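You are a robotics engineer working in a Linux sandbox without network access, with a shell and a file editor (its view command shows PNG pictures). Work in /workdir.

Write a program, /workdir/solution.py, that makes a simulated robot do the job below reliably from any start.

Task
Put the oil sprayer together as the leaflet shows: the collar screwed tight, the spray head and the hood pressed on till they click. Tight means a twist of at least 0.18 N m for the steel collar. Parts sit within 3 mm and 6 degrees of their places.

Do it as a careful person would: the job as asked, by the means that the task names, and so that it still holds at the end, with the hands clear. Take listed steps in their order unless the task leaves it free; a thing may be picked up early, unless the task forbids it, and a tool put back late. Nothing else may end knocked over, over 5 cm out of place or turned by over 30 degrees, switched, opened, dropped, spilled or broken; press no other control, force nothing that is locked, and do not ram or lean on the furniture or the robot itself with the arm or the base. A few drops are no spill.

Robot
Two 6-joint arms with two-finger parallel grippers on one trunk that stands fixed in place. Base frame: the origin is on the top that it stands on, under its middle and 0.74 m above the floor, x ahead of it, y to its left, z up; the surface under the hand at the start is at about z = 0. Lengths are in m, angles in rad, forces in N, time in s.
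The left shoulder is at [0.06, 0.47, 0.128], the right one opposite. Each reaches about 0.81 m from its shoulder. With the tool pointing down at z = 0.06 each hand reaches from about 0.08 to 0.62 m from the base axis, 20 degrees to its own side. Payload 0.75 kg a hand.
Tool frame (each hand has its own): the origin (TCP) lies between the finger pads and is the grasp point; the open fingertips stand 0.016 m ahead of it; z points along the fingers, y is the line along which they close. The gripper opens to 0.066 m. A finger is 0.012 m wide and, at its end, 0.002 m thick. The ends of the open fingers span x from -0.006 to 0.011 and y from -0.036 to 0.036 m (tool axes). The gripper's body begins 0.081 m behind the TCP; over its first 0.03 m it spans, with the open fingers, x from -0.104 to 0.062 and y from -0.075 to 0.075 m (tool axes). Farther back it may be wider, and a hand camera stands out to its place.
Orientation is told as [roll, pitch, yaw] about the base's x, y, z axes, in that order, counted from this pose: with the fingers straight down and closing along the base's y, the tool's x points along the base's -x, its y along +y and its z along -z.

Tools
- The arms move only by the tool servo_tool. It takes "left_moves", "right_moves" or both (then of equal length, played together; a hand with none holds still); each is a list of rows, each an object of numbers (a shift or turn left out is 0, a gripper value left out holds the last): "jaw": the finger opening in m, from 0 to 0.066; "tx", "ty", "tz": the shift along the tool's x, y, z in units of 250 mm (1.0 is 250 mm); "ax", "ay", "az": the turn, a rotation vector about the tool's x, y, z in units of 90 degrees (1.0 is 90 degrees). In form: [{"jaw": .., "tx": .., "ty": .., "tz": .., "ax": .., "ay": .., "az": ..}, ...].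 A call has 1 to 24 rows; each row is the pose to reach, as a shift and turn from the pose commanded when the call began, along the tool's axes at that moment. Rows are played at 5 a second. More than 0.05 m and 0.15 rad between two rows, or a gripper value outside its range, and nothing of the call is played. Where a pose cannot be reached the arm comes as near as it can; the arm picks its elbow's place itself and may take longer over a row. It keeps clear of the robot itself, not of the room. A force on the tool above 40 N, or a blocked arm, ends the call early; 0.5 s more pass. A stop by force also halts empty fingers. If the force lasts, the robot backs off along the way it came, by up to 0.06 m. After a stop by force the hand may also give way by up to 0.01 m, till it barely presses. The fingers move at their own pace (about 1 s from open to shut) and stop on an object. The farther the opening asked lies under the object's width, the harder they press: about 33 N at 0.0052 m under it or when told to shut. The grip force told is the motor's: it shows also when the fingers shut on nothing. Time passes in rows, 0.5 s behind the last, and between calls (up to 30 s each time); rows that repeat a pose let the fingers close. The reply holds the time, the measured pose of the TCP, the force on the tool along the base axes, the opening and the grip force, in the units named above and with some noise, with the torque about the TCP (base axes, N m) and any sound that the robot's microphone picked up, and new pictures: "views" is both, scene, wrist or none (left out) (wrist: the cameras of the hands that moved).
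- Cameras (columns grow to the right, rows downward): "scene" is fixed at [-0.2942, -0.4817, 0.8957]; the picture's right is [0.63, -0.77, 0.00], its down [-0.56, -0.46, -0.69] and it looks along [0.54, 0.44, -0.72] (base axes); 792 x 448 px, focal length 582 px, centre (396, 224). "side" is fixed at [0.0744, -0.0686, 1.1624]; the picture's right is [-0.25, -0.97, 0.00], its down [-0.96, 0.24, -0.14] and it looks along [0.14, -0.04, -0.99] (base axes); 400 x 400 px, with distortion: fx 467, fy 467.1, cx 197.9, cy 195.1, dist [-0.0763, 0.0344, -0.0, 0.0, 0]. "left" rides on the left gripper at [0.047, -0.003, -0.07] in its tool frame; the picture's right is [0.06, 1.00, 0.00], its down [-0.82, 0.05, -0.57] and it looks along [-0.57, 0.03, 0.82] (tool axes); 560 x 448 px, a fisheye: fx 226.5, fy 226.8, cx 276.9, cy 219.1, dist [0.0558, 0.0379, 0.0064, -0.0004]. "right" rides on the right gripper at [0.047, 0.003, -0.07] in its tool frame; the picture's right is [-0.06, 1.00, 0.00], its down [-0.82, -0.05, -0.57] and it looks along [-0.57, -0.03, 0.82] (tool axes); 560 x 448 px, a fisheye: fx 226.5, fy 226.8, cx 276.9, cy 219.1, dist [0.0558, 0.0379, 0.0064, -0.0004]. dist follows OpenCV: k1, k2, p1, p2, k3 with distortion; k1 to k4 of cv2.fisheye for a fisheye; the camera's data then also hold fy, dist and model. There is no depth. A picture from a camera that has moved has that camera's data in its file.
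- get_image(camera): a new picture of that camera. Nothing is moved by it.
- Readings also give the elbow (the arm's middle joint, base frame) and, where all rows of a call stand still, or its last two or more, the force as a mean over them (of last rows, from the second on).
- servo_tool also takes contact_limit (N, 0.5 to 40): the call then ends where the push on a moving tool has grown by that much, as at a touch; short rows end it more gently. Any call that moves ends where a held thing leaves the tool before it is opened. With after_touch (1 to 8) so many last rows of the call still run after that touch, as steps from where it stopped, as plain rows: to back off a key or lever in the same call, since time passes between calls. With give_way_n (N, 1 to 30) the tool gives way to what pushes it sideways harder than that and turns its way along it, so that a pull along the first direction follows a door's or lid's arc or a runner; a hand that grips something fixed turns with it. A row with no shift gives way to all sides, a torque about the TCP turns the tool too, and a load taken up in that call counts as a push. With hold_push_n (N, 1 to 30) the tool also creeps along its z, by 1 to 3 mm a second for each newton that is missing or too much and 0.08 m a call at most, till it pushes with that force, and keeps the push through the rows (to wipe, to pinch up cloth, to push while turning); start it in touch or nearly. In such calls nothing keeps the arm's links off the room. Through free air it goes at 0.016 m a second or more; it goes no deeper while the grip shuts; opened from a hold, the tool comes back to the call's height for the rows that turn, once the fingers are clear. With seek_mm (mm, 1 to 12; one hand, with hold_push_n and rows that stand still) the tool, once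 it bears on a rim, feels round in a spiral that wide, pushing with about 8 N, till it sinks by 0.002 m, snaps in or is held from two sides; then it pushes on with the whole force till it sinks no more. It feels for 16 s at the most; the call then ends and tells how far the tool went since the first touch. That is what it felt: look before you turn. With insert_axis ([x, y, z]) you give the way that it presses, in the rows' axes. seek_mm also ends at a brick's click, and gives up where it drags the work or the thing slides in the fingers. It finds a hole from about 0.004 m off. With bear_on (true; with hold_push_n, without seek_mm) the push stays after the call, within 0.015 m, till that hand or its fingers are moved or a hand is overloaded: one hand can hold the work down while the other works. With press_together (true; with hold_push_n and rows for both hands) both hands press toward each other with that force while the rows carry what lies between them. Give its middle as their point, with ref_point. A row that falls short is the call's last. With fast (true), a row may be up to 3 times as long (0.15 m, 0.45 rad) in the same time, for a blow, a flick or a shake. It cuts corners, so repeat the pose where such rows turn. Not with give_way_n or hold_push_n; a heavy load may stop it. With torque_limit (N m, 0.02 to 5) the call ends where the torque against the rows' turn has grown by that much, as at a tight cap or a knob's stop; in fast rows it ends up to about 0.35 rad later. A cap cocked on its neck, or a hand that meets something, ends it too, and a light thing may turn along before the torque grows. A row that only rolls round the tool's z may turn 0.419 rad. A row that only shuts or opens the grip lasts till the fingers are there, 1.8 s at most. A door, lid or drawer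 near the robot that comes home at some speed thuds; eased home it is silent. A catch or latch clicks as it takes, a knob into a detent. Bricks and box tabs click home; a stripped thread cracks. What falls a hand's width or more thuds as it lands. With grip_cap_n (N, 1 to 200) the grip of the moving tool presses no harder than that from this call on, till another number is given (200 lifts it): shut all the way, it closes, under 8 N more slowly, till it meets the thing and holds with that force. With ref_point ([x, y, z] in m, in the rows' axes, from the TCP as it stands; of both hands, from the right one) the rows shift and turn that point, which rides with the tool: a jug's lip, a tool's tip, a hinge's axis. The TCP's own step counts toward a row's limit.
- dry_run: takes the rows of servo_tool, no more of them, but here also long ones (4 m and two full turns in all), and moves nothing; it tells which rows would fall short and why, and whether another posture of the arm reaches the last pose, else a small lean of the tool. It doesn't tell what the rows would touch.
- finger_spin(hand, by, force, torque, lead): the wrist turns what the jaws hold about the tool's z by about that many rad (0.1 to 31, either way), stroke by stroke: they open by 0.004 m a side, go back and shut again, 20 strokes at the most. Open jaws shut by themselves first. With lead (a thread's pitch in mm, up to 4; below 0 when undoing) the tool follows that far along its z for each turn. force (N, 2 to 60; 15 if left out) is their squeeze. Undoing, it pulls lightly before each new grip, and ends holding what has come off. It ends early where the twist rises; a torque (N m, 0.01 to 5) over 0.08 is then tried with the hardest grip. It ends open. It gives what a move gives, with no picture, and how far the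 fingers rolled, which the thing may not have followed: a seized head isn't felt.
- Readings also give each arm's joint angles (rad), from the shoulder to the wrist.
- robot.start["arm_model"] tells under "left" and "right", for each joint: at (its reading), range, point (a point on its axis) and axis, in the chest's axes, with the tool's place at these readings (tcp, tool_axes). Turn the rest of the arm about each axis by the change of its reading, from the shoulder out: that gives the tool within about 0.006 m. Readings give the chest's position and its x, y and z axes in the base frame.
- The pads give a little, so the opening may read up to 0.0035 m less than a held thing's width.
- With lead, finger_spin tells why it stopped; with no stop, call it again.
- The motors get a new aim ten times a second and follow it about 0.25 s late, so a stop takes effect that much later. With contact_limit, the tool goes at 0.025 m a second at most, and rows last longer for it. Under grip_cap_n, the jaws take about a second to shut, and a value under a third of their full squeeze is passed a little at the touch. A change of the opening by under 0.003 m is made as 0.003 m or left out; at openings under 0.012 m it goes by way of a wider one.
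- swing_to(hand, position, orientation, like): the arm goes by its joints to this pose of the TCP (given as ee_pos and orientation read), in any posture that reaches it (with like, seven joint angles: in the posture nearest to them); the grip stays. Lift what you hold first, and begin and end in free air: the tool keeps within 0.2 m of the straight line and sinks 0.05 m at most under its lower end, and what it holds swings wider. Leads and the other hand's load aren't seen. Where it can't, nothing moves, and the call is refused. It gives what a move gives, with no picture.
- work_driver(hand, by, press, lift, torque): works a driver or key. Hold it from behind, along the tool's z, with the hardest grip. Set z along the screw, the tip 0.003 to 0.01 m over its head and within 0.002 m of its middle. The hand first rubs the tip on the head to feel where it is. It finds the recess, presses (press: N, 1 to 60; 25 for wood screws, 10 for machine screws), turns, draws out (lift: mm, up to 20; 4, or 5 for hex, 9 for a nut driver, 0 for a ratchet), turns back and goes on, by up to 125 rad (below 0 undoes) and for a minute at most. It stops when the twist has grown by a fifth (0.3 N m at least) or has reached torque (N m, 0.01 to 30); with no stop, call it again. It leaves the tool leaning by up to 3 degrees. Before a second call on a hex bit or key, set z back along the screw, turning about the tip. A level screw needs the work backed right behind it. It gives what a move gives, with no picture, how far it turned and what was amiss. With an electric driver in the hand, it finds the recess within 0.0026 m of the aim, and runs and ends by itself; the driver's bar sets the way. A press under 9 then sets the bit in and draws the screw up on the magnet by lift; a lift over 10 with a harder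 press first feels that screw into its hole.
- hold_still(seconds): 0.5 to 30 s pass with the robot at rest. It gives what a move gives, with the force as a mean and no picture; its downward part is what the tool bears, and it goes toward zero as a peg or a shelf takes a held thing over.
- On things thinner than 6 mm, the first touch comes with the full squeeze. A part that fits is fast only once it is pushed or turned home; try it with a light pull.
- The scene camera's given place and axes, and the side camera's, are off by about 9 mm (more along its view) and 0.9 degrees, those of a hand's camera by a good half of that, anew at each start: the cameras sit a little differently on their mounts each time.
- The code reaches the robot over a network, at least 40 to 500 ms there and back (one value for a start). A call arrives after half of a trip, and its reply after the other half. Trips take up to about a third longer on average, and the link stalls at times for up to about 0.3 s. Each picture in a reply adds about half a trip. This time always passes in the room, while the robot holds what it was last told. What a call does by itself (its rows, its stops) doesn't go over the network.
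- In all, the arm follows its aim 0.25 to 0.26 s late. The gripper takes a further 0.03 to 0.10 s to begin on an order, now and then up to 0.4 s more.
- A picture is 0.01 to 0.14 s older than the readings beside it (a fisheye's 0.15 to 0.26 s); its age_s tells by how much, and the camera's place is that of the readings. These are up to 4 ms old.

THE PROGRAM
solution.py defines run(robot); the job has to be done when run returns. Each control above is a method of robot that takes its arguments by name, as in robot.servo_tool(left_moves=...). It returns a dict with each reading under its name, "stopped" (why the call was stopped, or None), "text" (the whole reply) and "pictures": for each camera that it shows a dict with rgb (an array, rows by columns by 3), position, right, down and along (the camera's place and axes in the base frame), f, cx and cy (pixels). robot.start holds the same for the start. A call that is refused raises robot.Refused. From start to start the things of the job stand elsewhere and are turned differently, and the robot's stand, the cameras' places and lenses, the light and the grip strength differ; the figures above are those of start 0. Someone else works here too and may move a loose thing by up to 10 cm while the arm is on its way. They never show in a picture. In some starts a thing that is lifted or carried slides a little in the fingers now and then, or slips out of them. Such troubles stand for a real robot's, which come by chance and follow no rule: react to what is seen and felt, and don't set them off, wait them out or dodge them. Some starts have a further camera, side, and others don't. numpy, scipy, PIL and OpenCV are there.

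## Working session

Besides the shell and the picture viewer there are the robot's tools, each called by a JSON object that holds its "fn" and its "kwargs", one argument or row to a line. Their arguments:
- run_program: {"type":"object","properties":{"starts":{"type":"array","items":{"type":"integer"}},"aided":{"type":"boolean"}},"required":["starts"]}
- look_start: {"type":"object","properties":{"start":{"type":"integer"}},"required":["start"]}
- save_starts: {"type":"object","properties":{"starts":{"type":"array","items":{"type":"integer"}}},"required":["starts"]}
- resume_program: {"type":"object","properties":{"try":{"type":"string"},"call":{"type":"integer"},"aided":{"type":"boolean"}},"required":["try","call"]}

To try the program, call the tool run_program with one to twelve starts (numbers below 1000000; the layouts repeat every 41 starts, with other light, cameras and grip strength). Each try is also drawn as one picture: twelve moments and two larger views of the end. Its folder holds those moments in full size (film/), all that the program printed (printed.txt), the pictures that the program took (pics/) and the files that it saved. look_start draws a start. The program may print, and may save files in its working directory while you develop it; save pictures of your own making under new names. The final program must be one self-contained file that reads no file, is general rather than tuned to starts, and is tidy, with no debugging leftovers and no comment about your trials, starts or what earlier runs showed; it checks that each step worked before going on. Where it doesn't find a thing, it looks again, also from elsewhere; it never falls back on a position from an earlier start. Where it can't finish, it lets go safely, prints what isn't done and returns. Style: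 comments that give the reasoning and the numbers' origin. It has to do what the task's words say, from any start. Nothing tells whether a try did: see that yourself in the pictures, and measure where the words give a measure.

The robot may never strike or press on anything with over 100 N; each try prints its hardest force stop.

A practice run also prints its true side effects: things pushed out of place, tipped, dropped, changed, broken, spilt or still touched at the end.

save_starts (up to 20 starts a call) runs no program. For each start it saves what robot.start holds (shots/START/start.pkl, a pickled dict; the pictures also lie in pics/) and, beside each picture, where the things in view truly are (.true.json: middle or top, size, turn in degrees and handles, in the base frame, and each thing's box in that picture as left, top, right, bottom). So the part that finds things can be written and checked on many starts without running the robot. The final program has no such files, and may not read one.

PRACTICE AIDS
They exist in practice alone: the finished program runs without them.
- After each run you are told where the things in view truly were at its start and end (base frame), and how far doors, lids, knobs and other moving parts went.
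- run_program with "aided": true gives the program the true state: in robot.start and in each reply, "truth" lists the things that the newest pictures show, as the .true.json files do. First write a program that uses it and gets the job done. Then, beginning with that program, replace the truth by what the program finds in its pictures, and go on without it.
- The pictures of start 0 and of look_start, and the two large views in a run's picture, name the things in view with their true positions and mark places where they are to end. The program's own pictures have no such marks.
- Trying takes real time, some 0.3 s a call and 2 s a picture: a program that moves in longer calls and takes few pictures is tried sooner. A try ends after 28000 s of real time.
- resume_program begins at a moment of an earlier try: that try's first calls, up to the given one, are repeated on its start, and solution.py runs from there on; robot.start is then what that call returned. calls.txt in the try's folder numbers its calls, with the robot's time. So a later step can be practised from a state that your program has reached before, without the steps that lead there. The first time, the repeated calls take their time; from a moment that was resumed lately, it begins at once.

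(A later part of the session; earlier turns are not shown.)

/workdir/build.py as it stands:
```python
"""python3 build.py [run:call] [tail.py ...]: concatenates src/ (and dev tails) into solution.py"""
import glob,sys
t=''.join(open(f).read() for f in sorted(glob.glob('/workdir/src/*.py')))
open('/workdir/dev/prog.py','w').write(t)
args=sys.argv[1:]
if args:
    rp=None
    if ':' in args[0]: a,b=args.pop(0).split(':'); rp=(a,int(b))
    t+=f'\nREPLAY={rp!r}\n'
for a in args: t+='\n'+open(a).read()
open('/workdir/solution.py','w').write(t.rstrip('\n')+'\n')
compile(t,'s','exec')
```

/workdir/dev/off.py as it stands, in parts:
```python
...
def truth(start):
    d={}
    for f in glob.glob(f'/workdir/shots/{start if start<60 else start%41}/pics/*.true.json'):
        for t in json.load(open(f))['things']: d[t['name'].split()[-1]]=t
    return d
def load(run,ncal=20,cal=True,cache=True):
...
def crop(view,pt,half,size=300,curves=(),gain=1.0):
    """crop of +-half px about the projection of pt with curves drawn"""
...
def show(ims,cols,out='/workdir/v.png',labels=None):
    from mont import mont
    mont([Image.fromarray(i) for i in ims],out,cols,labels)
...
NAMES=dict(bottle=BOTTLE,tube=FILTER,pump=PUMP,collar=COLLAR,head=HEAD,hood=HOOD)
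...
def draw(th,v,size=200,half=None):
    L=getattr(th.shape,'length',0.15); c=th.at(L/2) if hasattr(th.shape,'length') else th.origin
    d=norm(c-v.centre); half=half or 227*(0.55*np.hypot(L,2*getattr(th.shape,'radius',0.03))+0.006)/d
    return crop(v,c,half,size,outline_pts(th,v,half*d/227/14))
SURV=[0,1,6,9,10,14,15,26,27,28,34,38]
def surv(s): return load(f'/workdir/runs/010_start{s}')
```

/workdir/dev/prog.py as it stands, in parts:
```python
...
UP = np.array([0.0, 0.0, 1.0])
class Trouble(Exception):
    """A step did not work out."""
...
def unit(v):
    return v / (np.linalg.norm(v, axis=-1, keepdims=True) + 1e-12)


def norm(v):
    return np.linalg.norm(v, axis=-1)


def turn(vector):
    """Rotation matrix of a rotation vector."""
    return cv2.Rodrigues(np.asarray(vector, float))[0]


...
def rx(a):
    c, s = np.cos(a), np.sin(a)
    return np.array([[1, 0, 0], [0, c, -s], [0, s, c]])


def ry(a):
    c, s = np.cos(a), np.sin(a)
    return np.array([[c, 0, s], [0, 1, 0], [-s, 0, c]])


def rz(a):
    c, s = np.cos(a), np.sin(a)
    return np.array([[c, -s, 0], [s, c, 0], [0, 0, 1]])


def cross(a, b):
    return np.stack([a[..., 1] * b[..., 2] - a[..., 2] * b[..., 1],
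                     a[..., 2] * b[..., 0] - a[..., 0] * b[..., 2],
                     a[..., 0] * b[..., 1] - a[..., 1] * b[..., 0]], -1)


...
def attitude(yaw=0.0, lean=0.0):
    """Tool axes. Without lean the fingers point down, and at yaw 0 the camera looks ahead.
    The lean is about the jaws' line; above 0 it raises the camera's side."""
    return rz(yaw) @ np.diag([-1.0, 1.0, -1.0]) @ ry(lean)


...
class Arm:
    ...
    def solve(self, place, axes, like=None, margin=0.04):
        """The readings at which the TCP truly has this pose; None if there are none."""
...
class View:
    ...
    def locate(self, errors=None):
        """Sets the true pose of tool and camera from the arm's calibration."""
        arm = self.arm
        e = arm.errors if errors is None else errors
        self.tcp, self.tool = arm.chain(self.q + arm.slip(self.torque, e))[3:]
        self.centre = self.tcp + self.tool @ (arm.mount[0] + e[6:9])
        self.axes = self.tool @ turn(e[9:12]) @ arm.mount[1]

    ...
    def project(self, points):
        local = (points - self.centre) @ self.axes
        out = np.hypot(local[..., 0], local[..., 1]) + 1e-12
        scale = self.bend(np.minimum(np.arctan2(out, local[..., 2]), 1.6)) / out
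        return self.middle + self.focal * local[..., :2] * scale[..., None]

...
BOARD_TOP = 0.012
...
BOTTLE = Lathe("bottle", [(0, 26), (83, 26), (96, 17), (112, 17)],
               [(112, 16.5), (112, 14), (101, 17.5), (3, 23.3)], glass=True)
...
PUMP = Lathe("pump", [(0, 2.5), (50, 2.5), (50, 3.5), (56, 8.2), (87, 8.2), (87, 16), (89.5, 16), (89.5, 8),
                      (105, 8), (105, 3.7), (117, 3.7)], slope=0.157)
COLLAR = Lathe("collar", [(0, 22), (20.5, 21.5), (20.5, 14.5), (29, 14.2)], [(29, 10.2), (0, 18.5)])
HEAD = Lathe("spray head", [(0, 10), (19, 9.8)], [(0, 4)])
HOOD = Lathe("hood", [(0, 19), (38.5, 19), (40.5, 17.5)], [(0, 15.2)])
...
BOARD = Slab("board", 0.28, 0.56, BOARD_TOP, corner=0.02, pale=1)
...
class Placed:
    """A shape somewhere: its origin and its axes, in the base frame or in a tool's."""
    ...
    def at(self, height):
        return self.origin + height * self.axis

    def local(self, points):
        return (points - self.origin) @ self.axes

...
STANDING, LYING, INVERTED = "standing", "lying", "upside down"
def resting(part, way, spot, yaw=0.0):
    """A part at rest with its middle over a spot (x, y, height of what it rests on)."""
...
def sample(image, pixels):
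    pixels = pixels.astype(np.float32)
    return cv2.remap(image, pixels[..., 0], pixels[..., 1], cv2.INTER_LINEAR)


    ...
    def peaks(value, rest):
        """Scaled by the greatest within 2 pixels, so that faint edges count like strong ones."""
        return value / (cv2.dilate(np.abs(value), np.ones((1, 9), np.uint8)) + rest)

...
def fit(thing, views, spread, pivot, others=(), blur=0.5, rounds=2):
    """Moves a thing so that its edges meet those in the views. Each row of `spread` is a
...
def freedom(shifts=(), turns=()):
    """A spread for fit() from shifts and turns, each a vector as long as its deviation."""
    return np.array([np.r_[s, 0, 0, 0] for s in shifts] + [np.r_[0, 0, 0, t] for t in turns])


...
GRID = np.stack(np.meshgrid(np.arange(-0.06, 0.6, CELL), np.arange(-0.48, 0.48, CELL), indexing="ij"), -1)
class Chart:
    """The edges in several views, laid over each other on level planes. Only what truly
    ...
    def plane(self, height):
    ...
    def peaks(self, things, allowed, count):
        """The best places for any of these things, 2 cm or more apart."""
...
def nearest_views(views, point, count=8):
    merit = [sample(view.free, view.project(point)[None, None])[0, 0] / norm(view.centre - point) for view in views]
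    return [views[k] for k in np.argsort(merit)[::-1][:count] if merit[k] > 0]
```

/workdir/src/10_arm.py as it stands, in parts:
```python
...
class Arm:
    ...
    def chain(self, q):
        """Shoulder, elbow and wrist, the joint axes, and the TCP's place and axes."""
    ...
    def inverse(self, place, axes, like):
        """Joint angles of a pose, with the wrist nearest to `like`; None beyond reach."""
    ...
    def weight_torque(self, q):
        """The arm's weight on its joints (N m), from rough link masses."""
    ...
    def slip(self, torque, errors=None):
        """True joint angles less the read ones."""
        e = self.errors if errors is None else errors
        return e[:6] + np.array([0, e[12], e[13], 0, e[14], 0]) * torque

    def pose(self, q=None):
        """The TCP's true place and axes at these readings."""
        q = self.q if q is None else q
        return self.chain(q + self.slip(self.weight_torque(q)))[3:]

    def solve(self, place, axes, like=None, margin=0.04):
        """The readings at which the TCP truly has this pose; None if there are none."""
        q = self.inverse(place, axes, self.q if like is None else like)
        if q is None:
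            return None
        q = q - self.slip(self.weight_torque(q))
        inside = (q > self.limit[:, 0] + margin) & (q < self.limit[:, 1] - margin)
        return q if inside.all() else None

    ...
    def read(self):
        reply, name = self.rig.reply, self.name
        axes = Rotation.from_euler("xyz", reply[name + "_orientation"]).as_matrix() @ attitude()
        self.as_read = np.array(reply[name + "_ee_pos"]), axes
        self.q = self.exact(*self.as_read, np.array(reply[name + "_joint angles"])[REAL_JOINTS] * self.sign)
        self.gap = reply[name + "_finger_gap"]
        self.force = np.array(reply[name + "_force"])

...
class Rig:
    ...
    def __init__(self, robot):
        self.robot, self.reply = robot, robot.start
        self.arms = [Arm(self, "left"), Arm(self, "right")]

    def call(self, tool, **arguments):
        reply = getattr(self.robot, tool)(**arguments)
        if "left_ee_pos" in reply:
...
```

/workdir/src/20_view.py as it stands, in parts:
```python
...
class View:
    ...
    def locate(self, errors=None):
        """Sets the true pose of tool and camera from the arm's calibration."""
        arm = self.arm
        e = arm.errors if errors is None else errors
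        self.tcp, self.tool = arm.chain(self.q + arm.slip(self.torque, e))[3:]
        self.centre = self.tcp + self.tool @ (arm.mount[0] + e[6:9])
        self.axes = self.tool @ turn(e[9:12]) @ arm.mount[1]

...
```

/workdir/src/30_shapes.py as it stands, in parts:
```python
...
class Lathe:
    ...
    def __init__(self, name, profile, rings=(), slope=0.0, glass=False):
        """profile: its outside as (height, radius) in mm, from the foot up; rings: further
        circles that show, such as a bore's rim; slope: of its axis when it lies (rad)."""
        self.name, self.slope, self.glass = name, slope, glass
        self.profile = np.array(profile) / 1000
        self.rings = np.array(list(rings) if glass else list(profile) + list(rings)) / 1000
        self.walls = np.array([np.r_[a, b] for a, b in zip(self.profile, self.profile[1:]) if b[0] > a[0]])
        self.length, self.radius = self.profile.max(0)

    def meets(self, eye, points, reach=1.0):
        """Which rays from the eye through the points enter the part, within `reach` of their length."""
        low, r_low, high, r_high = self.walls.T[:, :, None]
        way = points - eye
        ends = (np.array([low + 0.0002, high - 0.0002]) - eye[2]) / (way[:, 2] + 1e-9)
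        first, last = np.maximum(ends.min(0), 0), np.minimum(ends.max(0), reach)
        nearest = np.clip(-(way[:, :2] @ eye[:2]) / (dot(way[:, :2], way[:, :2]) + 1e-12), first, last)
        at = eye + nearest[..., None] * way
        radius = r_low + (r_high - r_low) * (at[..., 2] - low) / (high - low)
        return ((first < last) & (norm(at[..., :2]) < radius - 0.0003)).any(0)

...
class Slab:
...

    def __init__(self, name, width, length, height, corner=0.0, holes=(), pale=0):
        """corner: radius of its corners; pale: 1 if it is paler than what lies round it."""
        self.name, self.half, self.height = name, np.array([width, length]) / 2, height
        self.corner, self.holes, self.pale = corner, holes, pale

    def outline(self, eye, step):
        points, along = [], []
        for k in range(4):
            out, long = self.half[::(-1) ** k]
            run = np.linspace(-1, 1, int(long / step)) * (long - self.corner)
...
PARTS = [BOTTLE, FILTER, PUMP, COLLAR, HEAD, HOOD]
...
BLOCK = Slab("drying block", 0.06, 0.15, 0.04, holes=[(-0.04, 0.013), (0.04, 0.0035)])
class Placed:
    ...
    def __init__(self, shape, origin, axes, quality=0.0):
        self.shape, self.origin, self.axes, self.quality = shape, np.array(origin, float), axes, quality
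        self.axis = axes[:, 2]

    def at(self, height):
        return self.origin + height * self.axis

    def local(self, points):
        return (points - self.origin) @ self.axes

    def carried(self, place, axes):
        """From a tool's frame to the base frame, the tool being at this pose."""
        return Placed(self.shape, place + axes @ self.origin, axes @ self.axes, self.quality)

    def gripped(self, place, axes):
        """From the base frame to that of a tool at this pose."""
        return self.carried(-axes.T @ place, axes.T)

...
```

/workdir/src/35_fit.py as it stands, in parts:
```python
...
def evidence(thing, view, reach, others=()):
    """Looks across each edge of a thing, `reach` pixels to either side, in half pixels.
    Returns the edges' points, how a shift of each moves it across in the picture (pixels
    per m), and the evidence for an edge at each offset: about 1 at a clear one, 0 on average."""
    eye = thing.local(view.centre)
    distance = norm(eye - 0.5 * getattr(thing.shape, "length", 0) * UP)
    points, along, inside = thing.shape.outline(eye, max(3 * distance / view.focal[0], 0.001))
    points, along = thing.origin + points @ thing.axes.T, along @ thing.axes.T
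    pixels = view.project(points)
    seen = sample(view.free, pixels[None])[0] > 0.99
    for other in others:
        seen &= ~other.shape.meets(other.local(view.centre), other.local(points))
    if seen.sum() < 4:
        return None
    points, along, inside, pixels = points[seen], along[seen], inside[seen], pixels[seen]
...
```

```bash
cd /workdir && python3 - <<'E'
import re
p='src/10_arm.py'; t=open(p).read()
t=t.replace('''    def pose(self, q=None):
        """The TCP's true place and axes at these readings."""
        q = self.q if q is None else q
        return self.chain(q + self.slip(self.weight_torque(q)))[3:]
''','''    def pose(self, q=None, slip=None):
        """The TCP's true place and axes at these readings."""
        q = self.q if q is None else q
        place, axes = self.chain(q + (self.slip(self.weight_torque(q)) if slip is None else slip))[3:]
        return self.rig.level @ place + self.rig.lift, self.rig.level @ axes
''')
t=t.replace('''        q = self.inverse(place, axes, self.q if like is None else like)
        if q is None:
            return None
        q = q - self.slip''','''        back = self.rig.level.T
        q = self.inverse(back @ (place - self.rig.lift), back @ axes, self.q if like is None else like)
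        if q is None:
            return None
        q = q - self.slip''')
t=t.replace('''        self.robot, self.reply = robot, robot.start
''','''        self.robot, self.reply = robot, robot.start
        # The calibrated arms agree with each other, but the table may lie a few mm and
        # mrad off in their frame. This turn and shift put it at z = 0.
        self.level, self.lift = np.eye(3), np.zeros(3)
''')
open(p,'w').write(t)
p='src/20_view.py'; t=open(p).read()
t=t.replace("arm.chain(self.q + arm.slip(self.torque, e))[3:]","arm.pose(self.q, arm.slip(self.torque, e))")
open(p,'w').write(t)
E
python3 build.py; cat > dev/a8.py <<'E'
from off import *
fits=pickle.load(open('/workdir/dev/fits.pkl','rb'))
ims=[]
for s in [14,15,28,9,26,0]:
    rig,views,pts=surv(s)
    th=Placed(HEAD,*fits[s,'head']); c=th.at(0.01)
    for v in nearest_views(views,c,4): ims.append(crop(v,c,227*0.02/norm(c-v.centre),150))
    th=Placed(HOOD,*fits[s,'hood']); c=th.at(0.02)
    for v in nearest_views(views,c,2): ims.append(crop(v,c,227*0.035/norm(c-v.centre),150))
    th=Placed(COLLAR,*fits[s,'collar']); c=th.at(0.015)
    for v in nearest_views(views,c,2): ims.append(crop(v,c,227*0.035/norm(c-v.centre),150))
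show(ims,8)
E
python3 dev/a8.py
```

```text
(no output)
```

View /workdir/v.png

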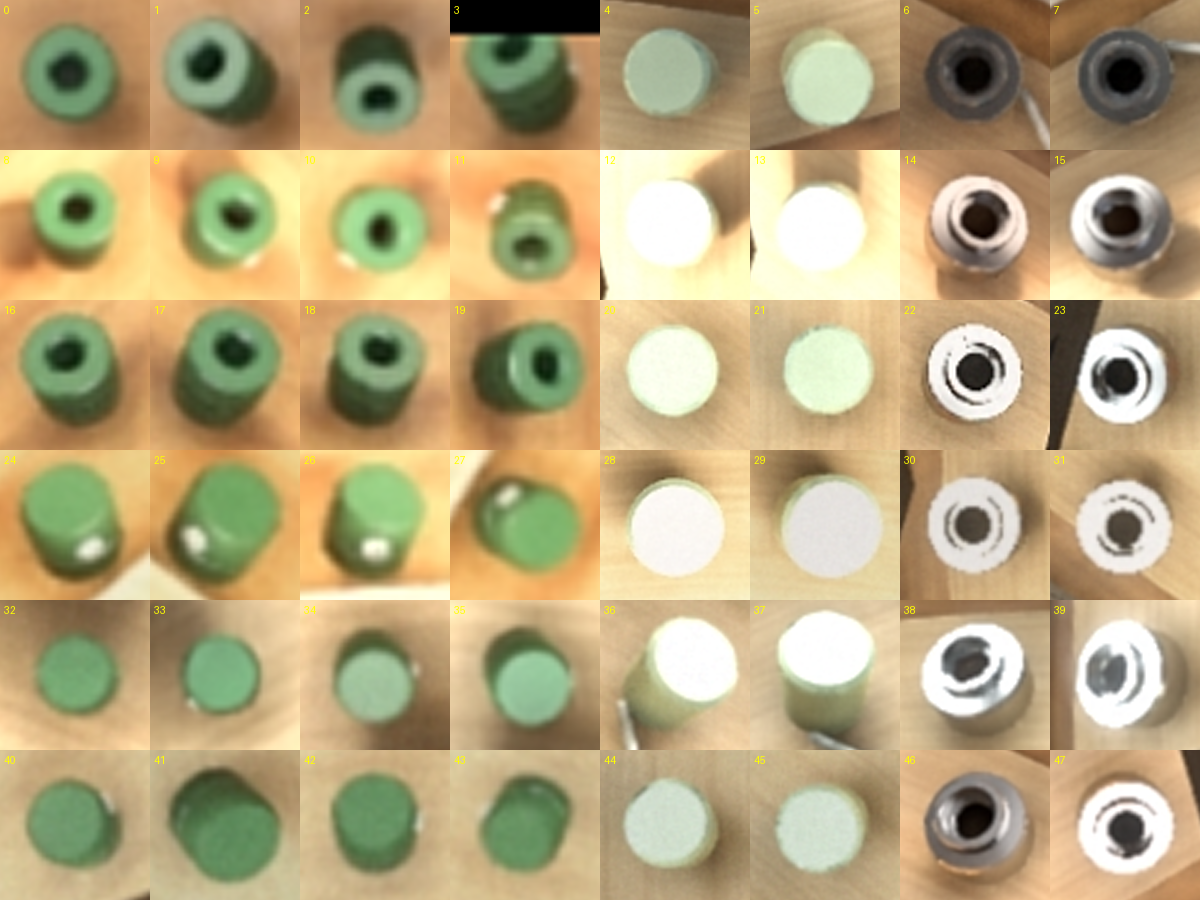

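```bash
cd /workdir && cat > dev/a9.py <<'E'
from off import *
import time
fits=pickle.load(open('/workdir/dev/fits.pkl','rb'))
def refit(th,views,others=(),size=0.003):
    c=th.at(th.shape.length/2)
    return fit(th,nearest_views(views,c),freedom(np.diag([size,size,0.001]),[0.1*UP] if abs(th.axis[2])<0.5 else []),c,others)
def tint(th,views):
    c=th.at(th.shape.length*0.7); v=np.array([sample(v.rgb,v.project(c+0.004*np.random.default_rng(0).normal(size=(20,3)))[None])[0] for v in nearest_views(views,c,5)]).reshape(-1,3)
    return np.median(v,0)
out={}
for s in SURV[int(sys.argv[1])::2]:
    rig,views,pts=surv(s); T=truth(s); t0=time.time()
    ch=Chart(views)
    ALL=np.ones(GRID.shape[:2],bool)
    b=ch.peaks([Placed(BOARD,np.zeros(3),rz(a)) for a in np.arange(-0.24,0.25,0.02)],ALL,1)
    bf=fit(b[0],views,freedom(np.diag([0.004,0.004,0.003]),np.diag([0.01,0.01,0.015])),b[0].origin)
    on=(np.abs(bf.local(np.dstack([GRID,0*GRID[...,0]]))[...,:2])<BOARD.half).all(-1)
    area=(GRID[...,0]<bf.origin[0]+0.15)&(norm(GRID)>0.07)
    z0=bf.origin[2]
    for n,part in NAMES.items():
        cands=[]
        for way in (STANDING,LYING,INVERTED):
            if part is BOTTLE and way!=STANDING or part in(PUMP,HEAD,HOOD) and way==INVERTED: continue
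            for lev,m in((0,~on),(BOARD_TOP,on)):
                yaws=np.arange(0,np.pi if part in(HEAD,HOOD) else 2*np.pi,0.015/part.length if part.length>0.05 else 0.4) if way==LYING else [0]
                for p in ch.peaks([resting(part,way,(z0+lev)*UP,a) for a in yaws],m&area,2):
                    cands.append((way,p))
        res=[]
        for way,p in cands:
            f=refit(p,views); c=f.at(part.length/2)
            d={k:norm((c-np.array(T[k]['centre']))[:2]) for k in NAMES}; k=min(d,key=d.get)
            res.append((f.quality,p.quality,way,k if d[k]<0.03 else '-',round(d[k]*1000),tint(f,views),f))
        res.sort(key=lambda r:-r[0]); out[s,n]=[r[:6]+((r[6].origin,r[6].axes),) for r in res]
        print(s,n,*['%.2f/%.2f %s %s%s'%(r[0],r[1],r[2][:2],r[3],r[4] if r[3]!='-' else '') for r in res[:4]],sep=' | ')
    print('t',round(time.time()-t0,1))
pickle.dump(out,open('/workdir/dev/cands%s.pkl'%sys.argv[1],'wb'))
E
export OMP_NUM_THREADS=1; python3 dev/a9.py 0 > /tmp/o0 & python3 dev/a9.py 1 > /tmp/o1; wait; cat /tmp/o0 /tmp/o1
```

```text
0 | bottle | 0.12/0.38 st bottle5 | 0.05/0.14 st - | 0.04/0.14 st - | 0.01/0.24 st tube2
0 | tube | 0.39/1.14 st tube8 | 0.11/0.48 ly - | 0.10/0.53 ly - | 0.08/0.47 ly -
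0 | pump | 0.40/0.68 ly pump6 | 0.12/0.61 st tube7 | 0.09/0.32 ly - | 0.09/0.33 ly -
0 | collar | 0.21/0.73 st collar8 | 0.15/0.82 up collar7 | 0.14/0.49 ly - | 0.12/0.70 up hood5
0 | head | 0.49/1.19 st head3 | 0.22/0.95 ly head4 | 0.14/0.82 st pump8 | 0.12/0.42 st -
0 | hood | 0.48/1.12 st hood6 | 0.11/0.76 ly collar10 | 0.10/0.34 st - | 0.10/0.74 ly hood7
t 6.6
6 | bottle | 0.14/0.39 st bottle6 | 0.03/0.14 st - | 0.03/0.17 st - | 0.02/0.13 st -
6 | tube | 0.43/1.07 st tube8 | 0.13/0.77 ly - | 0.13/0.82 ly - | 0.09/0.33 st bottle9
6 | pump | 0.35/0.72 ly pump9 | 0.15/0.61 st tube8 | 0.13/0.38 ly pump29 | 0.09/0.42 ly -
6 | collar | 0.25/0.74 st collar8 | 0.21/0.46 ly - | 0.19/0.44 ly - | 0.17/0.98 up collar11
6 | head | 0.42/1.02 st head4 | 0.19/0.84 ly head5 | 0.14/0.57 st - | 0.13/0.59 ly -
6 | hood | 0.39/0.80 st hood5 | 0.15/0.50 ly - | 0.15/0.41 ly - | 0.11/0.74 ly collar14
t 6.9
10 | bottle | 0.14/0.38 st bottle5 | 0.04/0.14 st - | 0.02/0.13 st - | 0.02/0.24 st tube8
10 | tube | 0.57/1.32 st tube5 | 0.42/1.23 st pump4 | 0.12/0.52 ly - | 0.11/0.54 ly -
10 | pump | 0.31/0.60 st pump4 | 0.24/0.65 st tube5 | 0.07/0.25 ly - | 0.07/0.33 ly -
10 | collar | 0.26/0.78 st collar5 | 0.17/0.44 ly - | 0.10/0.81 up collar5 | 0.08/0.61 ly collar3
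10 | head | 0.49/1.14 st head6 | 0.22/0.91 ly head6 | 0.11/0.43 st - | 0.09/0.51 ly -
10 | hood | 0.47/1.08 st hood5 | 0.20/0.42 ly - | 0.09/0.73 ly hood3 | 0.08/0.42 ly -
t 5.8
15 | bottle | 0.13/0.35 st bottle2 | 0.05/0.13 st - | 0.03/0.15 st - | 0.02/0.14 st -
15 | tube | 0.31/0.98 st tube2 | 0.14/0.76 ly - | 0.14/0.77 ly - | 0.11/0.47 st -
15 | pump | 0.30/0.63 ly pump2 | 0.08/0.37 ly - | 0.06/0.24 st hood10 | 0.06/0.39 ly -
15 | collar | 0.28/0.53 ly - | 0.18/0.77 st collar1 | 0.17/0.92 up collar5 | 0.13/0.47 up hood2
15 | head | 0.36/1.30 st head2 | 0.20/0.96 ly head4 | 0.15/0.62 ly - | 0.13/0.68 st pump3
15 | hood | 0.43/0.72 st hood3 | 0.16/0.76 ly collar8 | 0.16/0.53 ly - | 0.16/0.46 ly -
t 6.3
27 | bottle | 0.19/0.47 st bottle9 | 0.04/0.14 st - | 0.02/0.14 st - | 0.01/0.16 st tube10
27 | tube | 0.31/0.82 st tube9 | 0.15/0.70 ly - | 0.12/0.71 ly - | 0.10/0.46 st -
27 | pump | 0.37/0.70 ly pump9 | 0.09/0.41 ly - | 0.08/0.40 st tube11 | 0.08/0.43 ly -
27 | collar | 0.27/0.50 ly - | 0.18/0.42 ly - | 0.17/0.63 st collar9 | 0.09/0.70 up collar3
27 | head | 0.53/1.33 st head8 | 0.28/1.09 ly head8 | 0.12/0.61 st pump6 | 0.11/0.58 st -
27 | hood | 0.45/0.99 st hood8 | 0.20/0.46 ly - | 0.13/0.42 ly - | 0.12/0.27 st -
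t 5.4
34 | bottle | 0.19/0.45 st bottle4 | 0.05/0.23 st tube5 | 0.02/0.13 st - | 0.02/0.16 st -
34 | tube | 0.46/1.10 st tube4 | 0.11/0.54 ly pump8 | 0.11/0.49 ly - | 0.10/0.48 st -
34 | pump | 0.33/0.61 ly pump2 | 0.11/0.36 ly pump14 | 0.09/0.56 st tube2 | 0.06/0.34 ly -
34 | collar | 0.28/0.52 ly - | 0.24/0.75 st collar3 | 0.23/0.50 ly - | 0.11/0.93 up collar4
34 | head | 0.49/1.33 st head3 | 0.19/1.09 ly head3 | 0.14/0.42 st - | 0.12/0.74 st pump4
34 | hood | 0.53/1.02 st hood3 | 0.13/0.74 ly hood3 | 0.10/0.42 ly - | 0.08/0.56 st collar5
t 5.9
1 | bottle | 0.24/0.48 st bottle3 | 0.03/0.14 st - | 0.01/0.14 st - | 0.00/0.24 st tube5
1 | tube | 0.41/1.19 st tube3 | 0.11/0.52 ly - | 0.11/0.52 ly - | 0.08/0.44 st -
1 | pump | 0.36/0.65 ly pump1 | 0.10/0.56 st tube4 | 0.08/0.35 ly - | 0.07/0.34 ly -
1 | collar | 0.24/0.70 st collar2 | 0.24/0.45 ly - | 0.20/0.48 ly - | 0.10/0.78 up collar3
1 | head | 0.49/1.43 st head2 | 0.21/1.25 ly head2 | 0.16/0.71 st - | 0.14/0.44 st -
1 | hood | 0.47/1.03 st hood3 | 0.16/0.57 ly hood3 | 0.13/0.71 ly collar7 | 0.12/0.44 ly -
t 6.4
9 | bottle | 0.09/0.27 st bottle2 | 0.05/0.14 st - | 0.03/0.23 st tube5 | 0.02/0.12 st -
9 | tube | 0.42/1.14 st tube3 | 0.12/0.45 ly - | 0.11/0.45 st - | 0.10/0.49 ly -
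9 | pump | 0.37/0.67 ly pump3 | 0.15/0.55 st tube3 | 0.10/0.39 ly - | 0.06/0.39 ly -
9 | collar | 0.29/0.44 ly - | 0.29/0.41 ly - | 0.22/0.78 st collar3 | 0.18/0.76 up hood3
9 | head | 0.42/1.20 st head2 | 0.25/0.99 ly head2 | 0.16/0.74 st - | 0.12/0.60 ly -
9 | hood | 0.52/1.07 st hood2 | 0.14/0.42 ly - | 0.14/0.44 ly - | 0.11/0.81 ly collar8
t 7.1
14 | bottle | 0.14/0.35 st bottle5 | 0.03/0.14 st - | 0.02/0.14 st - | 0.02/0.19 st tube6
14 | tube | 0.50/1.20 st tube5 | 0.12/0.54 ly pump17 | 0.11/0.53 ly - | 0.10/0.57 ly -
14 | pump | 0.41/0.76 ly pump4 | 0.22/0.64 st tube5 | 0.07/0.37 ly - | 0.05/0.31 ly -
14 | collar | 0.25/0.51 ly - | 0.21/0.79 st collar4 | 0.17/0.47 ly - | 0.13/0.90 up collar7
14 | head | 0.39/1.32 st head7 | 0.27/1.11 ly head7 | 0.17/0.72 st pump8 | 0.14/0.61 ly -
14 | hood | 0.51/1.05 st hood5 | 0.13/0.46 ly - | 0.11/0.81 ly collar10 | 0.09/0.61 st collar7
t 5.9
26 | bottle | 0.15/0.42 st bottle3 | 0.04/0.14 st - | 0.02/0.12 st - | 0.00/0.15 st tube16
26 | tube | 0.37/0.94 st tube4 | 0.12/0.44 st - | 0.11/0.78 up tube4 | 0.10/0.54 ly -
26 | pump | 0.33/0.73 ly pump2 | 0.06/0.41 ly - | 0.06/0.39 ly - | 0.06/0.37 ly -
26 | collar | 0.28/0.48 ly - | 0.23/0.74 st collar4 | 0.21/0.50 ly - | 0.14/0.80 up collar5
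26 | head | 0.45/1.29 st head2 | 0.19/1.10 ly head2 | 0.13/0.51 ly - | 0.13/0.84 st pump5
26 | hood | 0.48/1.06 st hood3 | 0.13/0.72 ly collar11 | 0.13/0.44 ly - | 0.11/0.63 ly hood3
t 6.7
28 | bottle | 0.12/0.45 st bottle3 | 0.03/0.14 st - | 0.02/0.13 st - | 0.02/0.17 st hood13
28 | tube | 0.47/1.18 st tube4 | 0.14/0.54 ly - | 0.12/0.61 ly pump17 | 0.12/0.57 ly -
28 | pump | 0.41/0.74 ly pump3 | 0.14/0.51 st tube5 | 0.11/0.38 ly - | 0.06/0.34 ly -
28 | collar | 0.21/0.78 st collar4 | 0.20/0.49 ly - | 0.11/0.60 ly collar3 | 0.11/0.76 up hood5
28 | head | 0.36/1.35 st head2 | 0.22/1.07 ly head3 | 0.19/0.66 st - | 0.13/0.67 ly -
28 | hood | 0.49/1.14 st hood3 | 0.14/0.43 ly - | 0.11/0.86 ly hood3 | 0.09/0.33 st -
t 5.5
38 | bottle | 0.15/0.38 st bottle1 | 0.02/0.13 st - | 0.02/0.13 st - | 0.02/0.25 st tube13
38 | tube | 0.42/1.10 st tube1 | 0.16/0.60 ly - | 0.10/0.47 st - | 0.10/0.51 ly -
38 | pump | 0.39/0.68 ly pump3 | 0.10/0.38 ly - | 0.10/0.51 st tube2 | 0.07/0.37 ly -
38 | collar | 0.20/0.75 st collar1 | 0.18/0.42 ly - | 0.10/0.64 up hood2 | 0.09/0.75 up collar1
38 | head | 0.45/1.16 st head1 | 0.21/0.90 ly head2 | 0.18/0.74 st - | 0.15/0.47 ly -
38 | hood | 0.50/1.06 st hood1 | 0.20/0.41 ly - | 0.18/0.48 ly - | 0.10/0.72 ly hood3
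t 5.8
```

```bash
cd /workdir && cat > dev/a10.py <<'E'
from off import *
out={**pickle.load(open('/workdir/dev/cands0.pkl','rb')),**pickle.load(open('/workdir/dev/cands1.pkl','rb'))}
ims=[]
for s in [15,27,34,9,26,14]:
    rig,views,pts=surv(s)
    r=[r for r in out[s,'collar'] if r[3]=='-'][0]; th=Placed(COLLAR,*r[6]); print(s,th.origin,r[5],[r[5] for r in out[s,'collar'] if r[3]=='collar'][0])
    ims+=[draw(th,v,150) for v in nearest_views(views,th.at(0.015),4)]
show(ims,8)
for n in NAMES:
    print(n,[tuple(int(x) for x in [r[5] for r in out[s,n] if r[3]==n][0]) for s in SURV])
E
python3 dev/a10.py
```

```text
15 [0.1599 0.4452 0.0206] [65. 64. 63.] [58.5 51.  47. ]
27 [0.1719 0.4419 0.0211] [89. 87. 89.] [98.  97.5 99.5]
34 [0.1602 0.4548 0.023 ] [72. 68. 65.] [52.  47.  42.5]
9 [0.1641 0.4548 0.021 ] [83.5 78.  70. ] [70.5 63.  54. ]
26 [0.1635 0.4504 0.0206] [97.5 97.  93. ] [ 98.5  99.5 100. ]
14 [0.1603 0.449  0.0207] [74.5 73.  71. ] [9.  6.5 3. ]
bottle [(189, 176, 150), (157, 138, 107), (253, 225, 183), (234, 220, 178), (184, 190, 175), (174, 168, 145), (254, 228, 181), (208, 202, 167), (216, 210, 191), (203, 181, 148), (207, 186, 156), (233, 220, 200)]
tube [(147, 139, 127), (177, 148, 112), (78, 67, 63), (214, 205, 198), (94, 99, 94), (46, 48, 51), (220, 167, 114), (182, 152, 107), (175, 158, 130), (191, 156, 117), (213, 198, 178), (189, 166, 145)]
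pump [(210, 215, 206), (211, 202, 187), (198, 185, 174), (237, 226, 203), (238, 250, 248), (213, 206, 195), (239, 204, 179), (254, 254, 251), (253, 253, 249), (221, 211, 192), (242, 230, 212), (173, 159, 147)]
collar [(52, 50, 47), (71, 66, 61), (68, 61, 57), (70, 63, 54), (44, 41, 35), (9, 6, 3), (58, 51, 47), (98, 99, 100), (98, 97, 99), (44, 41, 36), (52, 47, 42), (14, 5, 3)]
head [(100, 143, 96), (94, 138, 91), (146, 204, 134), (126, 176, 108), (93, 144, 98), (80, 109, 78), (135, 175, 114), (125, 177, 128), (127, 191, 131), (81, 110, 76), (103, 152, 100), (123, 174, 113)]
hood [(211, 224, 212), (229, 226, 218), (255, 255, 255), (254, 250, 244), (204, 233, 201), (186, 205, 175), (255, 255, 255), (255, 255, 255), (254, 254, 254), (238, 253, 222), (253, 254, 225), (251, 246, 243)]
```

View /workdir/v.png

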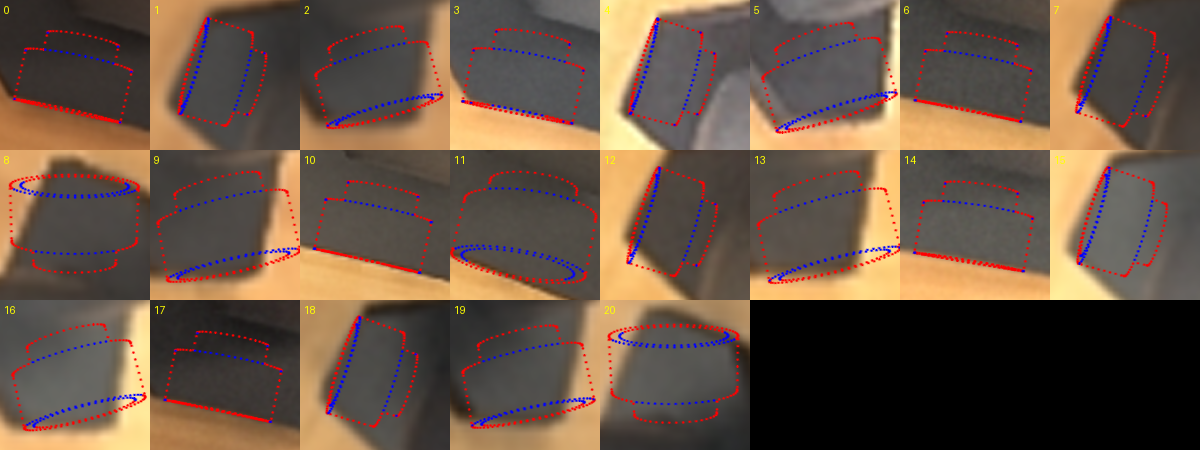

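```bash
cd /workdir && python3 - <<'E'
p='src/30_shapes.py'; t=open(p).read()
t=t.replace('''    def meets(self, eye, points, reach=1.0):''','''    def distance(self, points):
        """From points to the part's outside; below 0 within it."""
        low, r_low, high, r_high = self.walls.T[:, :, None]
        height = np.clip(points[:, 2], low, high)
        out = norm(points[:, :2]) - r_low - (r_high - r_low) * (height - low) / (high - low)
        return np.where(height == points[:, 2], out, np.hypot(np.maximum(out, 0), points[:, 2] - height)).min(0)

    def meets(self, eye, points, reach=1.0):''')
t=t.replace('''        self.corner, self.holes, self.pale = corner, holes, pale
''','''        self.corner, self.holes, self.pale = corner, holes, pale

    def distance(self, points):
        out = np.c_[np.abs(points[:, :2]) - self.half, points[:, 2] - self.height]
        return norm(np.maximum(out, 0)) + np.minimum(out.max(1), 0)
''')
t=t.replace('''        self.axis = axes[:, 2]

    def at(self, height):
        return self.origin + height * self.axis
''','''        self.axis = axes[:, 2]

    def at(self, height):
        return self.origin + height * self.axis

    @property
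    def middle(self):
        return self.at(self.shape.length / 2)

    def moved(self, shift):
        return Placed(self.shape, self.origin + shift, self.axes, self.quality)

    def distance(self, points):
        return self.shape.distance(self.local(points))
''')
t=t.replace('''        self.name, self.half, self.height = name, np.array([width, length]) / 2, height
''','''        self.name, self.half, self.length = name, np.array([width, depth]) / 2, height
''').replace("def __init__(self, name, width, length, height,","def __init__(self, name, width, depth, height,").replace("self.height","self.length")
open(p,'w').write(t)
p='src/35_fit.py'; t=open(p).read()
t=t.replace('''    distance = norm(eye - 0.5 * getattr(thing.shape, "length", 0) * UP)
''','''    distance = norm(view.centre - thing.middle)
''')
open(p,'w').write(t)
E
cat > src/50_bench.py <<'E'

# ---------------------------------------------------------------- what stands where

# Poses from which a hand looks over the table: x, y to its own side, z, yaw toward the
# other side, lean, and a tip sideways. They move every joint, as the calibration needs.
SURVEY = [(0.22, 0.30, 0.24, 0.0, 0.0, 0.0), (0.24, 0.18, 0.20, -0.6, 0.5, 0.3), (0.26, 0.20, 0.20, 0.0, 0.5, 0.4),
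          (0.27, 0.03, 0.21, 0.1, -0.1, -0.1), (0.27, 0.10, 0.20, 0.7, 0.4, 0.0), (0.24, 0.30, 0.21, 0.9, -0.5, 0.0),
          (0.26, 0.10, 0.20, 1.6, 0.5, 0.0), (0.20, 0.04, 0.24, 2.1, 0.0, 0.0), (0.28, -0.02, 0.20, 2.7, 0.5, 0.0),
          (0.29, 0.23, 0.20, 3.2, 0.5, -0.3)]
EASY = np.array([0, 0, 0, 0, 1.5, 0])      # picks the posture with the wrist bent down
LEAFLET_SLOPE = 0.58      # it leans back by 30 degrees


def survey_angles(arm, x, y, z, yaw, lean, tip):
    return arm.solve(np.array([x, y * arm.side, z]), attitude(-arm.side * yaw, lean) @ rx(arm.side * tip), EASY)


def way_of(thing):
    return LYING if abs(thing.axis[2]) < 0.5 else STANDING if thing.axis[2] > 0 else INVERTED


def hollow(thing, views):
    """How much darker the middle of a cap's foot is than its rim, less the same at its top
    (as logarithms): above 0 if the opening is where the model has it."""
    angle = np.linspace(0, 2 * np.pi, 12, endpoint=False)
    ring = np.c_[np.cos(angle), np.sin(angle), 0 * angle] @ thing.axes.T
    bore, rim = thing.shape.rings[-1, 1], thing.shape.radius
    votes = [0.0]
    for view in views:
        for height, side in ((0, 1), (thing.shape.length, -1)):
            centre = thing.at(height)
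            pixels = view.project(centre + np.array([0.4 * bore, (bore + rim) / 2])[:, None, None] * ring)
            if -side * unit(view.centre - centre) @ thing.axis > 0.35 and sample(view.free, pixels).min() > 0:
                inner, outer = np.log(np.median(sample(view.rgb, pixels).mean(-1), 1) + 10)
                votes.append(side * (outer - inner - 0.2))
    return np.sum(votes)


class Bench:
    """The things on the table, as last seen."""

    def __init__(self, rig):
        self.rig, self.things, self.leaflet = rig, {}, None

    def find_furniture(self, views, points):
        """Finds board, leaflet and block, and levels the frame by the board."""
        anywhere = np.ones(GRID.shape[:2], bool)
        board = Chart(views).peaks([Placed(BOARD, np.zeros(3), rz(yaw)) for yaw in np.arange(-0.3, 0.31, 0.02)], anywhere, 1)[0]
        board = fit(board, views, freedom(np.diag([0.004, 0.004, 0.003]), np.diag([0.01, 0.01, 0.015])), board.origin)
        if board.quality < 0.3:
            raise Trouble("the board was not found")
        self.rig.level = turn(cross(board.axis, UP))
        self.rig.lift = board.origin * [1, 1, 0] - self.rig.level @ board.origin
        self.things[BOARD] = board.carried(self.rig.lift, self.rig.level)
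        for view in views:
            view.locate()
        # The leaflet's print gives hundreds of matched points on one sloping plane.
        x, y, z = (points @ self.rig.level.T + self.rig.lift).T
        above = (z > 0.03) & (z < 0.26) & (x > 0.3) & (np.abs(y) < 0.4)
        planes = [(np.sum(np.abs(feet - foot) < 0.005), foot, slant) for slant in np.linspace(-0.2, 0.2, 11)
                  for feet in [(x - LEAFLET_SLOPE * z - slant * y)[above]] for foot in np.arange(0.25, 0.7, 0.003)]
        self.leaflet = max(planes)[1:]
        chart = Chart(views)
        block = chart.peaks([Placed(BLOCK, BOARD_TOP * UP, rz(yaw)) for yaw in np.arange(0, 2 * np.pi, 0.1)], anywhere, 1)[0]
        self.things[BLOCK] = fit(block, nearest_views(views, block.middle),
                                 freedom(np.diag([0.004, 0.004, 0.001]), [0.06 * UP]), block.origin)
        return chart

    def floor(self, spots):
        """The height of the table or the board under these spots."""
        spots = np.asarray(spots)[..., :2]
        board = self.things[BOARD]
        return BOARD_TOP * (np.abs((spots - board.origin[:2]) @ board.axes[:2, :2]) < BOARD.half).all(-1)

    def room(self, balls, without=()):
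        """The gap between each ball (x, y, z, radius) and the nearest thing."""
        points = balls[:, :3]
        x, y, z = points.T
        foot, slant = self.leaflet
        # The mast stands at the origin and leans back from 0.15 m up.
        gaps = [z, (foot + slant * y + LEAFLET_SLOPE * z - x) / np.hypot(1, LEAFLET_SLOPE),
                np.hypot(x + 0.3 * np.maximum(z - 0.2, 0), y) - 0.055]
        gaps += [thing.distance(points) for shape, thing in self.things.items() if shape not in without]
        return np.min(gaps, 0) - balls[:, 3]

    def screens(self, part):
        """The other parts that may hide this one."""
        return [thing for shape, thing in self.things.items() if shape in PARTS and shape not in (part, BOTTLE)]

    def refit(self, thing, views, doubt=0.003):
        """Fits a part that rests on something."""
        turns = [30 * doubt * UP, 0.03 * thing.axes[:, 1]] if way_of(thing) == LYING else []
        thing = fit(thing, nearest_views(views, thing.middle), freedom(np.diag([doubt, doubt, 0.001]), turns),
                    thing.middle, self.screens(thing.shape))
        # A cap looks alike from both ends but for its opening.
        if thing.shape in (HEAD, HOOD) and hollow(thing, views) < 0:
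            thing = Placed(thing.shape, thing.at(thing.shape.length), thing.axes @ ry(np.pi), thing.quality)
        return thing

    def search(self, part, chart):
        """Looks for a part in all the ways in which it can rest; None if it is not seen."""
        cells = np.c_[GRID.reshape(-1, 2), np.full((GRID.size // 2, 2), [0.03, 0.0])]
        allowed = (self.room(cells, without=(part, BLOCK)) > 0).reshape(GRID.shape[:2])
        for arm in self.rig.arms:
            allowed &= norm(GRID - arm.shoulder[:2]) > 0.15
        found = []
        for way in (STANDING, LYING, INVERTED):
            yaws = np.arange(0, 2 * np.pi, min(0.015 / part.length, 0.4)) if way == LYING else [0.0]
            for level in (0.0, BOARD_TOP):
                for guess in chart.peaks([resting(part, way, level * UP, yaw) for yaw in yaws],
                                         allowed & (self.floor(GRID) == level), 2):
                    thing = self.refit(guess, chart.views)
                    found.append((thing.quality * guess.quality, thing))
        merit, thing = max(found, key=lambda pair: pair[0])
        return thing, merit
E
python3 build.py; cat > dev/a9.py <<'E'
from off import *
import time
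out={}
for s in SURV[int(sys.argv[1])::2]:
    rig,views,pts=surv(s); T=truth(s); t0=time.time()
    B=Bench(rig); ch=B.find_furniture(views,pts); o=[]
    for n in ['hood','head','tube','bottle','pump','collar']:
        part=NAMES[n]; th,m=B.search(part,ch); B.things[part]=th
        o.append('%s %s m%.2f %s'%(n,way_of(th)[:2],m,np.round((th.middle-T[n]['centre'])*1000).astype(int))+(' h%.1f'%hollow(th,views) if part in(HEAD,HOOD) else ''))
    print(s,np.round(B.leaflet,3),*o,round(time.time()-t0,1))
E
export OMP_NUM_THREADS=1; python3 dev/a9.py 0 > /tmp/o0 & python3 dev/a9.py 1 > /tmp/o1; wait; cat /tmp/o0 /tmp/o1
```

```text
0 [0.409 0.04 ] hood st m0.54 [ 0 -5  1] h4.0 head st m0.59 [-2 -3  0] h2.5 tube st m0.43 [ 5 -6  1] bottle st m0.05 [ 0 -4  0] pump ly m0.27 [ 2 -6  2] collar st m0.16 [ 4 -7  1] 8.5
6 [0.457 0.   ] hood st m0.31 [-1  5  1] h2.7 head st m0.44 [-2  3  0] h2.6 tube st m0.49 [-6  5  1] bottle st m0.05 [-5  4  1] pump ly m0.25 [-5  8  2] collar st m0.19 [-5  7  1] 11.7
10 [0.37 0.  ] hood st m0.51 [-5  0  1] h3.5 head st m0.59 [-6  0  0] h2.2 tube st m0.72 [-6  0  1] bottle st m0.05 [-5  0  1] pump st m0.19 [-4  2 -1] collar st m0.19 [-5  0  0] 10.6
15 [0.463 0.   ] hood st m0.33 [0 3 1] h2.7 head up m0.48 [-1  2  0] h7.3 tube st m0.26 [-2  0  2] bottle st m0.04 [-1  2  1] pump ly m0.19 [-1  1  2] collar up m0.15 [-5  1 -2] 6.9
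27 [ 0.529 -0.04 ] hood st m0.46 [ 8 -1  0] h3.5 head st m0.70 [8 1 0] h2.9 tube st m0.23 [8 0 1] bottle st m0.09 [8 0 1] pump ly m0.27 [8 1 1] collar st m0.11 [9 0 0] 7.0
34 [0.415 0.   ] hood st m0.55 [-2 -3  1] h3.1 head st m0.66 [-2 -2 -1] h2.6 tube st m0.54 [-2 -2  2] bottle st m0.09 [-1 -3  1] pump ly m0.22 [-1 -2  1] collar st m0.19 [-2 -3  1] 9.8
1 [0.52 0.  ] hood st m0.49 [ 2 -2  1] h3.3 head st m0.71 [1 0 0] h2.8 tube st m0.50 [ 2 -1  2] bottle st m0.11 [ 3 -1  1] pump ly m0.24 [1 0 1] collar st m0.17 [ 2 -1  1] 8.4
9 [ 0.376 -0.04 ] hood st m0.56 [ 0 -2  0] h3.0 head st m0.49 [-2 -2 -1] h1.9 tube st m0.48 [-1 -4  1] bottle ly m0.04 [ 45 205 -30] pump ly m0.24 [ 0 -3  1] collar st m0.18 [-1 -3  1] 9.4
14 [0.367 0.   ] hood st m0.55 [-5 -2  1] h3.9 head up m0.52 [-6 -2  0] h4.7 tube st m0.61 [-4 -2  1] bottle ly m0.05 [225  -1 -43] pump ly m0.32 [-4 -2  1] collar st m0.17 [-3 -2  0] 11.9
26 [0.52 0.04] hood st m0.54 [ 0 -3  1] h3.8 head st m0.60 [ 0 -2  1] h3.4 tube st m0.34 [ 0 -4  2] bottle st m0.07 [ 0 -2  1] pump ly m0.24 [ 0 -2  2] collar st m0.16 [-1 -4  2] 7.0
28 [0.418 0.   ] hood st m0.56 [ 3 -1  0] h3.7 head up m0.50 [ 2 -2  0] h10.7 tube st m0.54 [3 0 2] bottle st m0.05 [ 2 -1 -1] pump ly m0.31 [3 0 0] collar st m0.16 [ 3 -2  0] 6.7
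38 [0.427 0.   ] hood st m0.53 [1 1 1] h3.6 head st m0.53 [ 0  1 -1] h2.4 tube st m0.47 [0 1 1] bottle ly m0.06 [ 42 148 -30] pump ly m0.27 [-1  2  1] collar st m0.15 [1 1 0] 9.7
```

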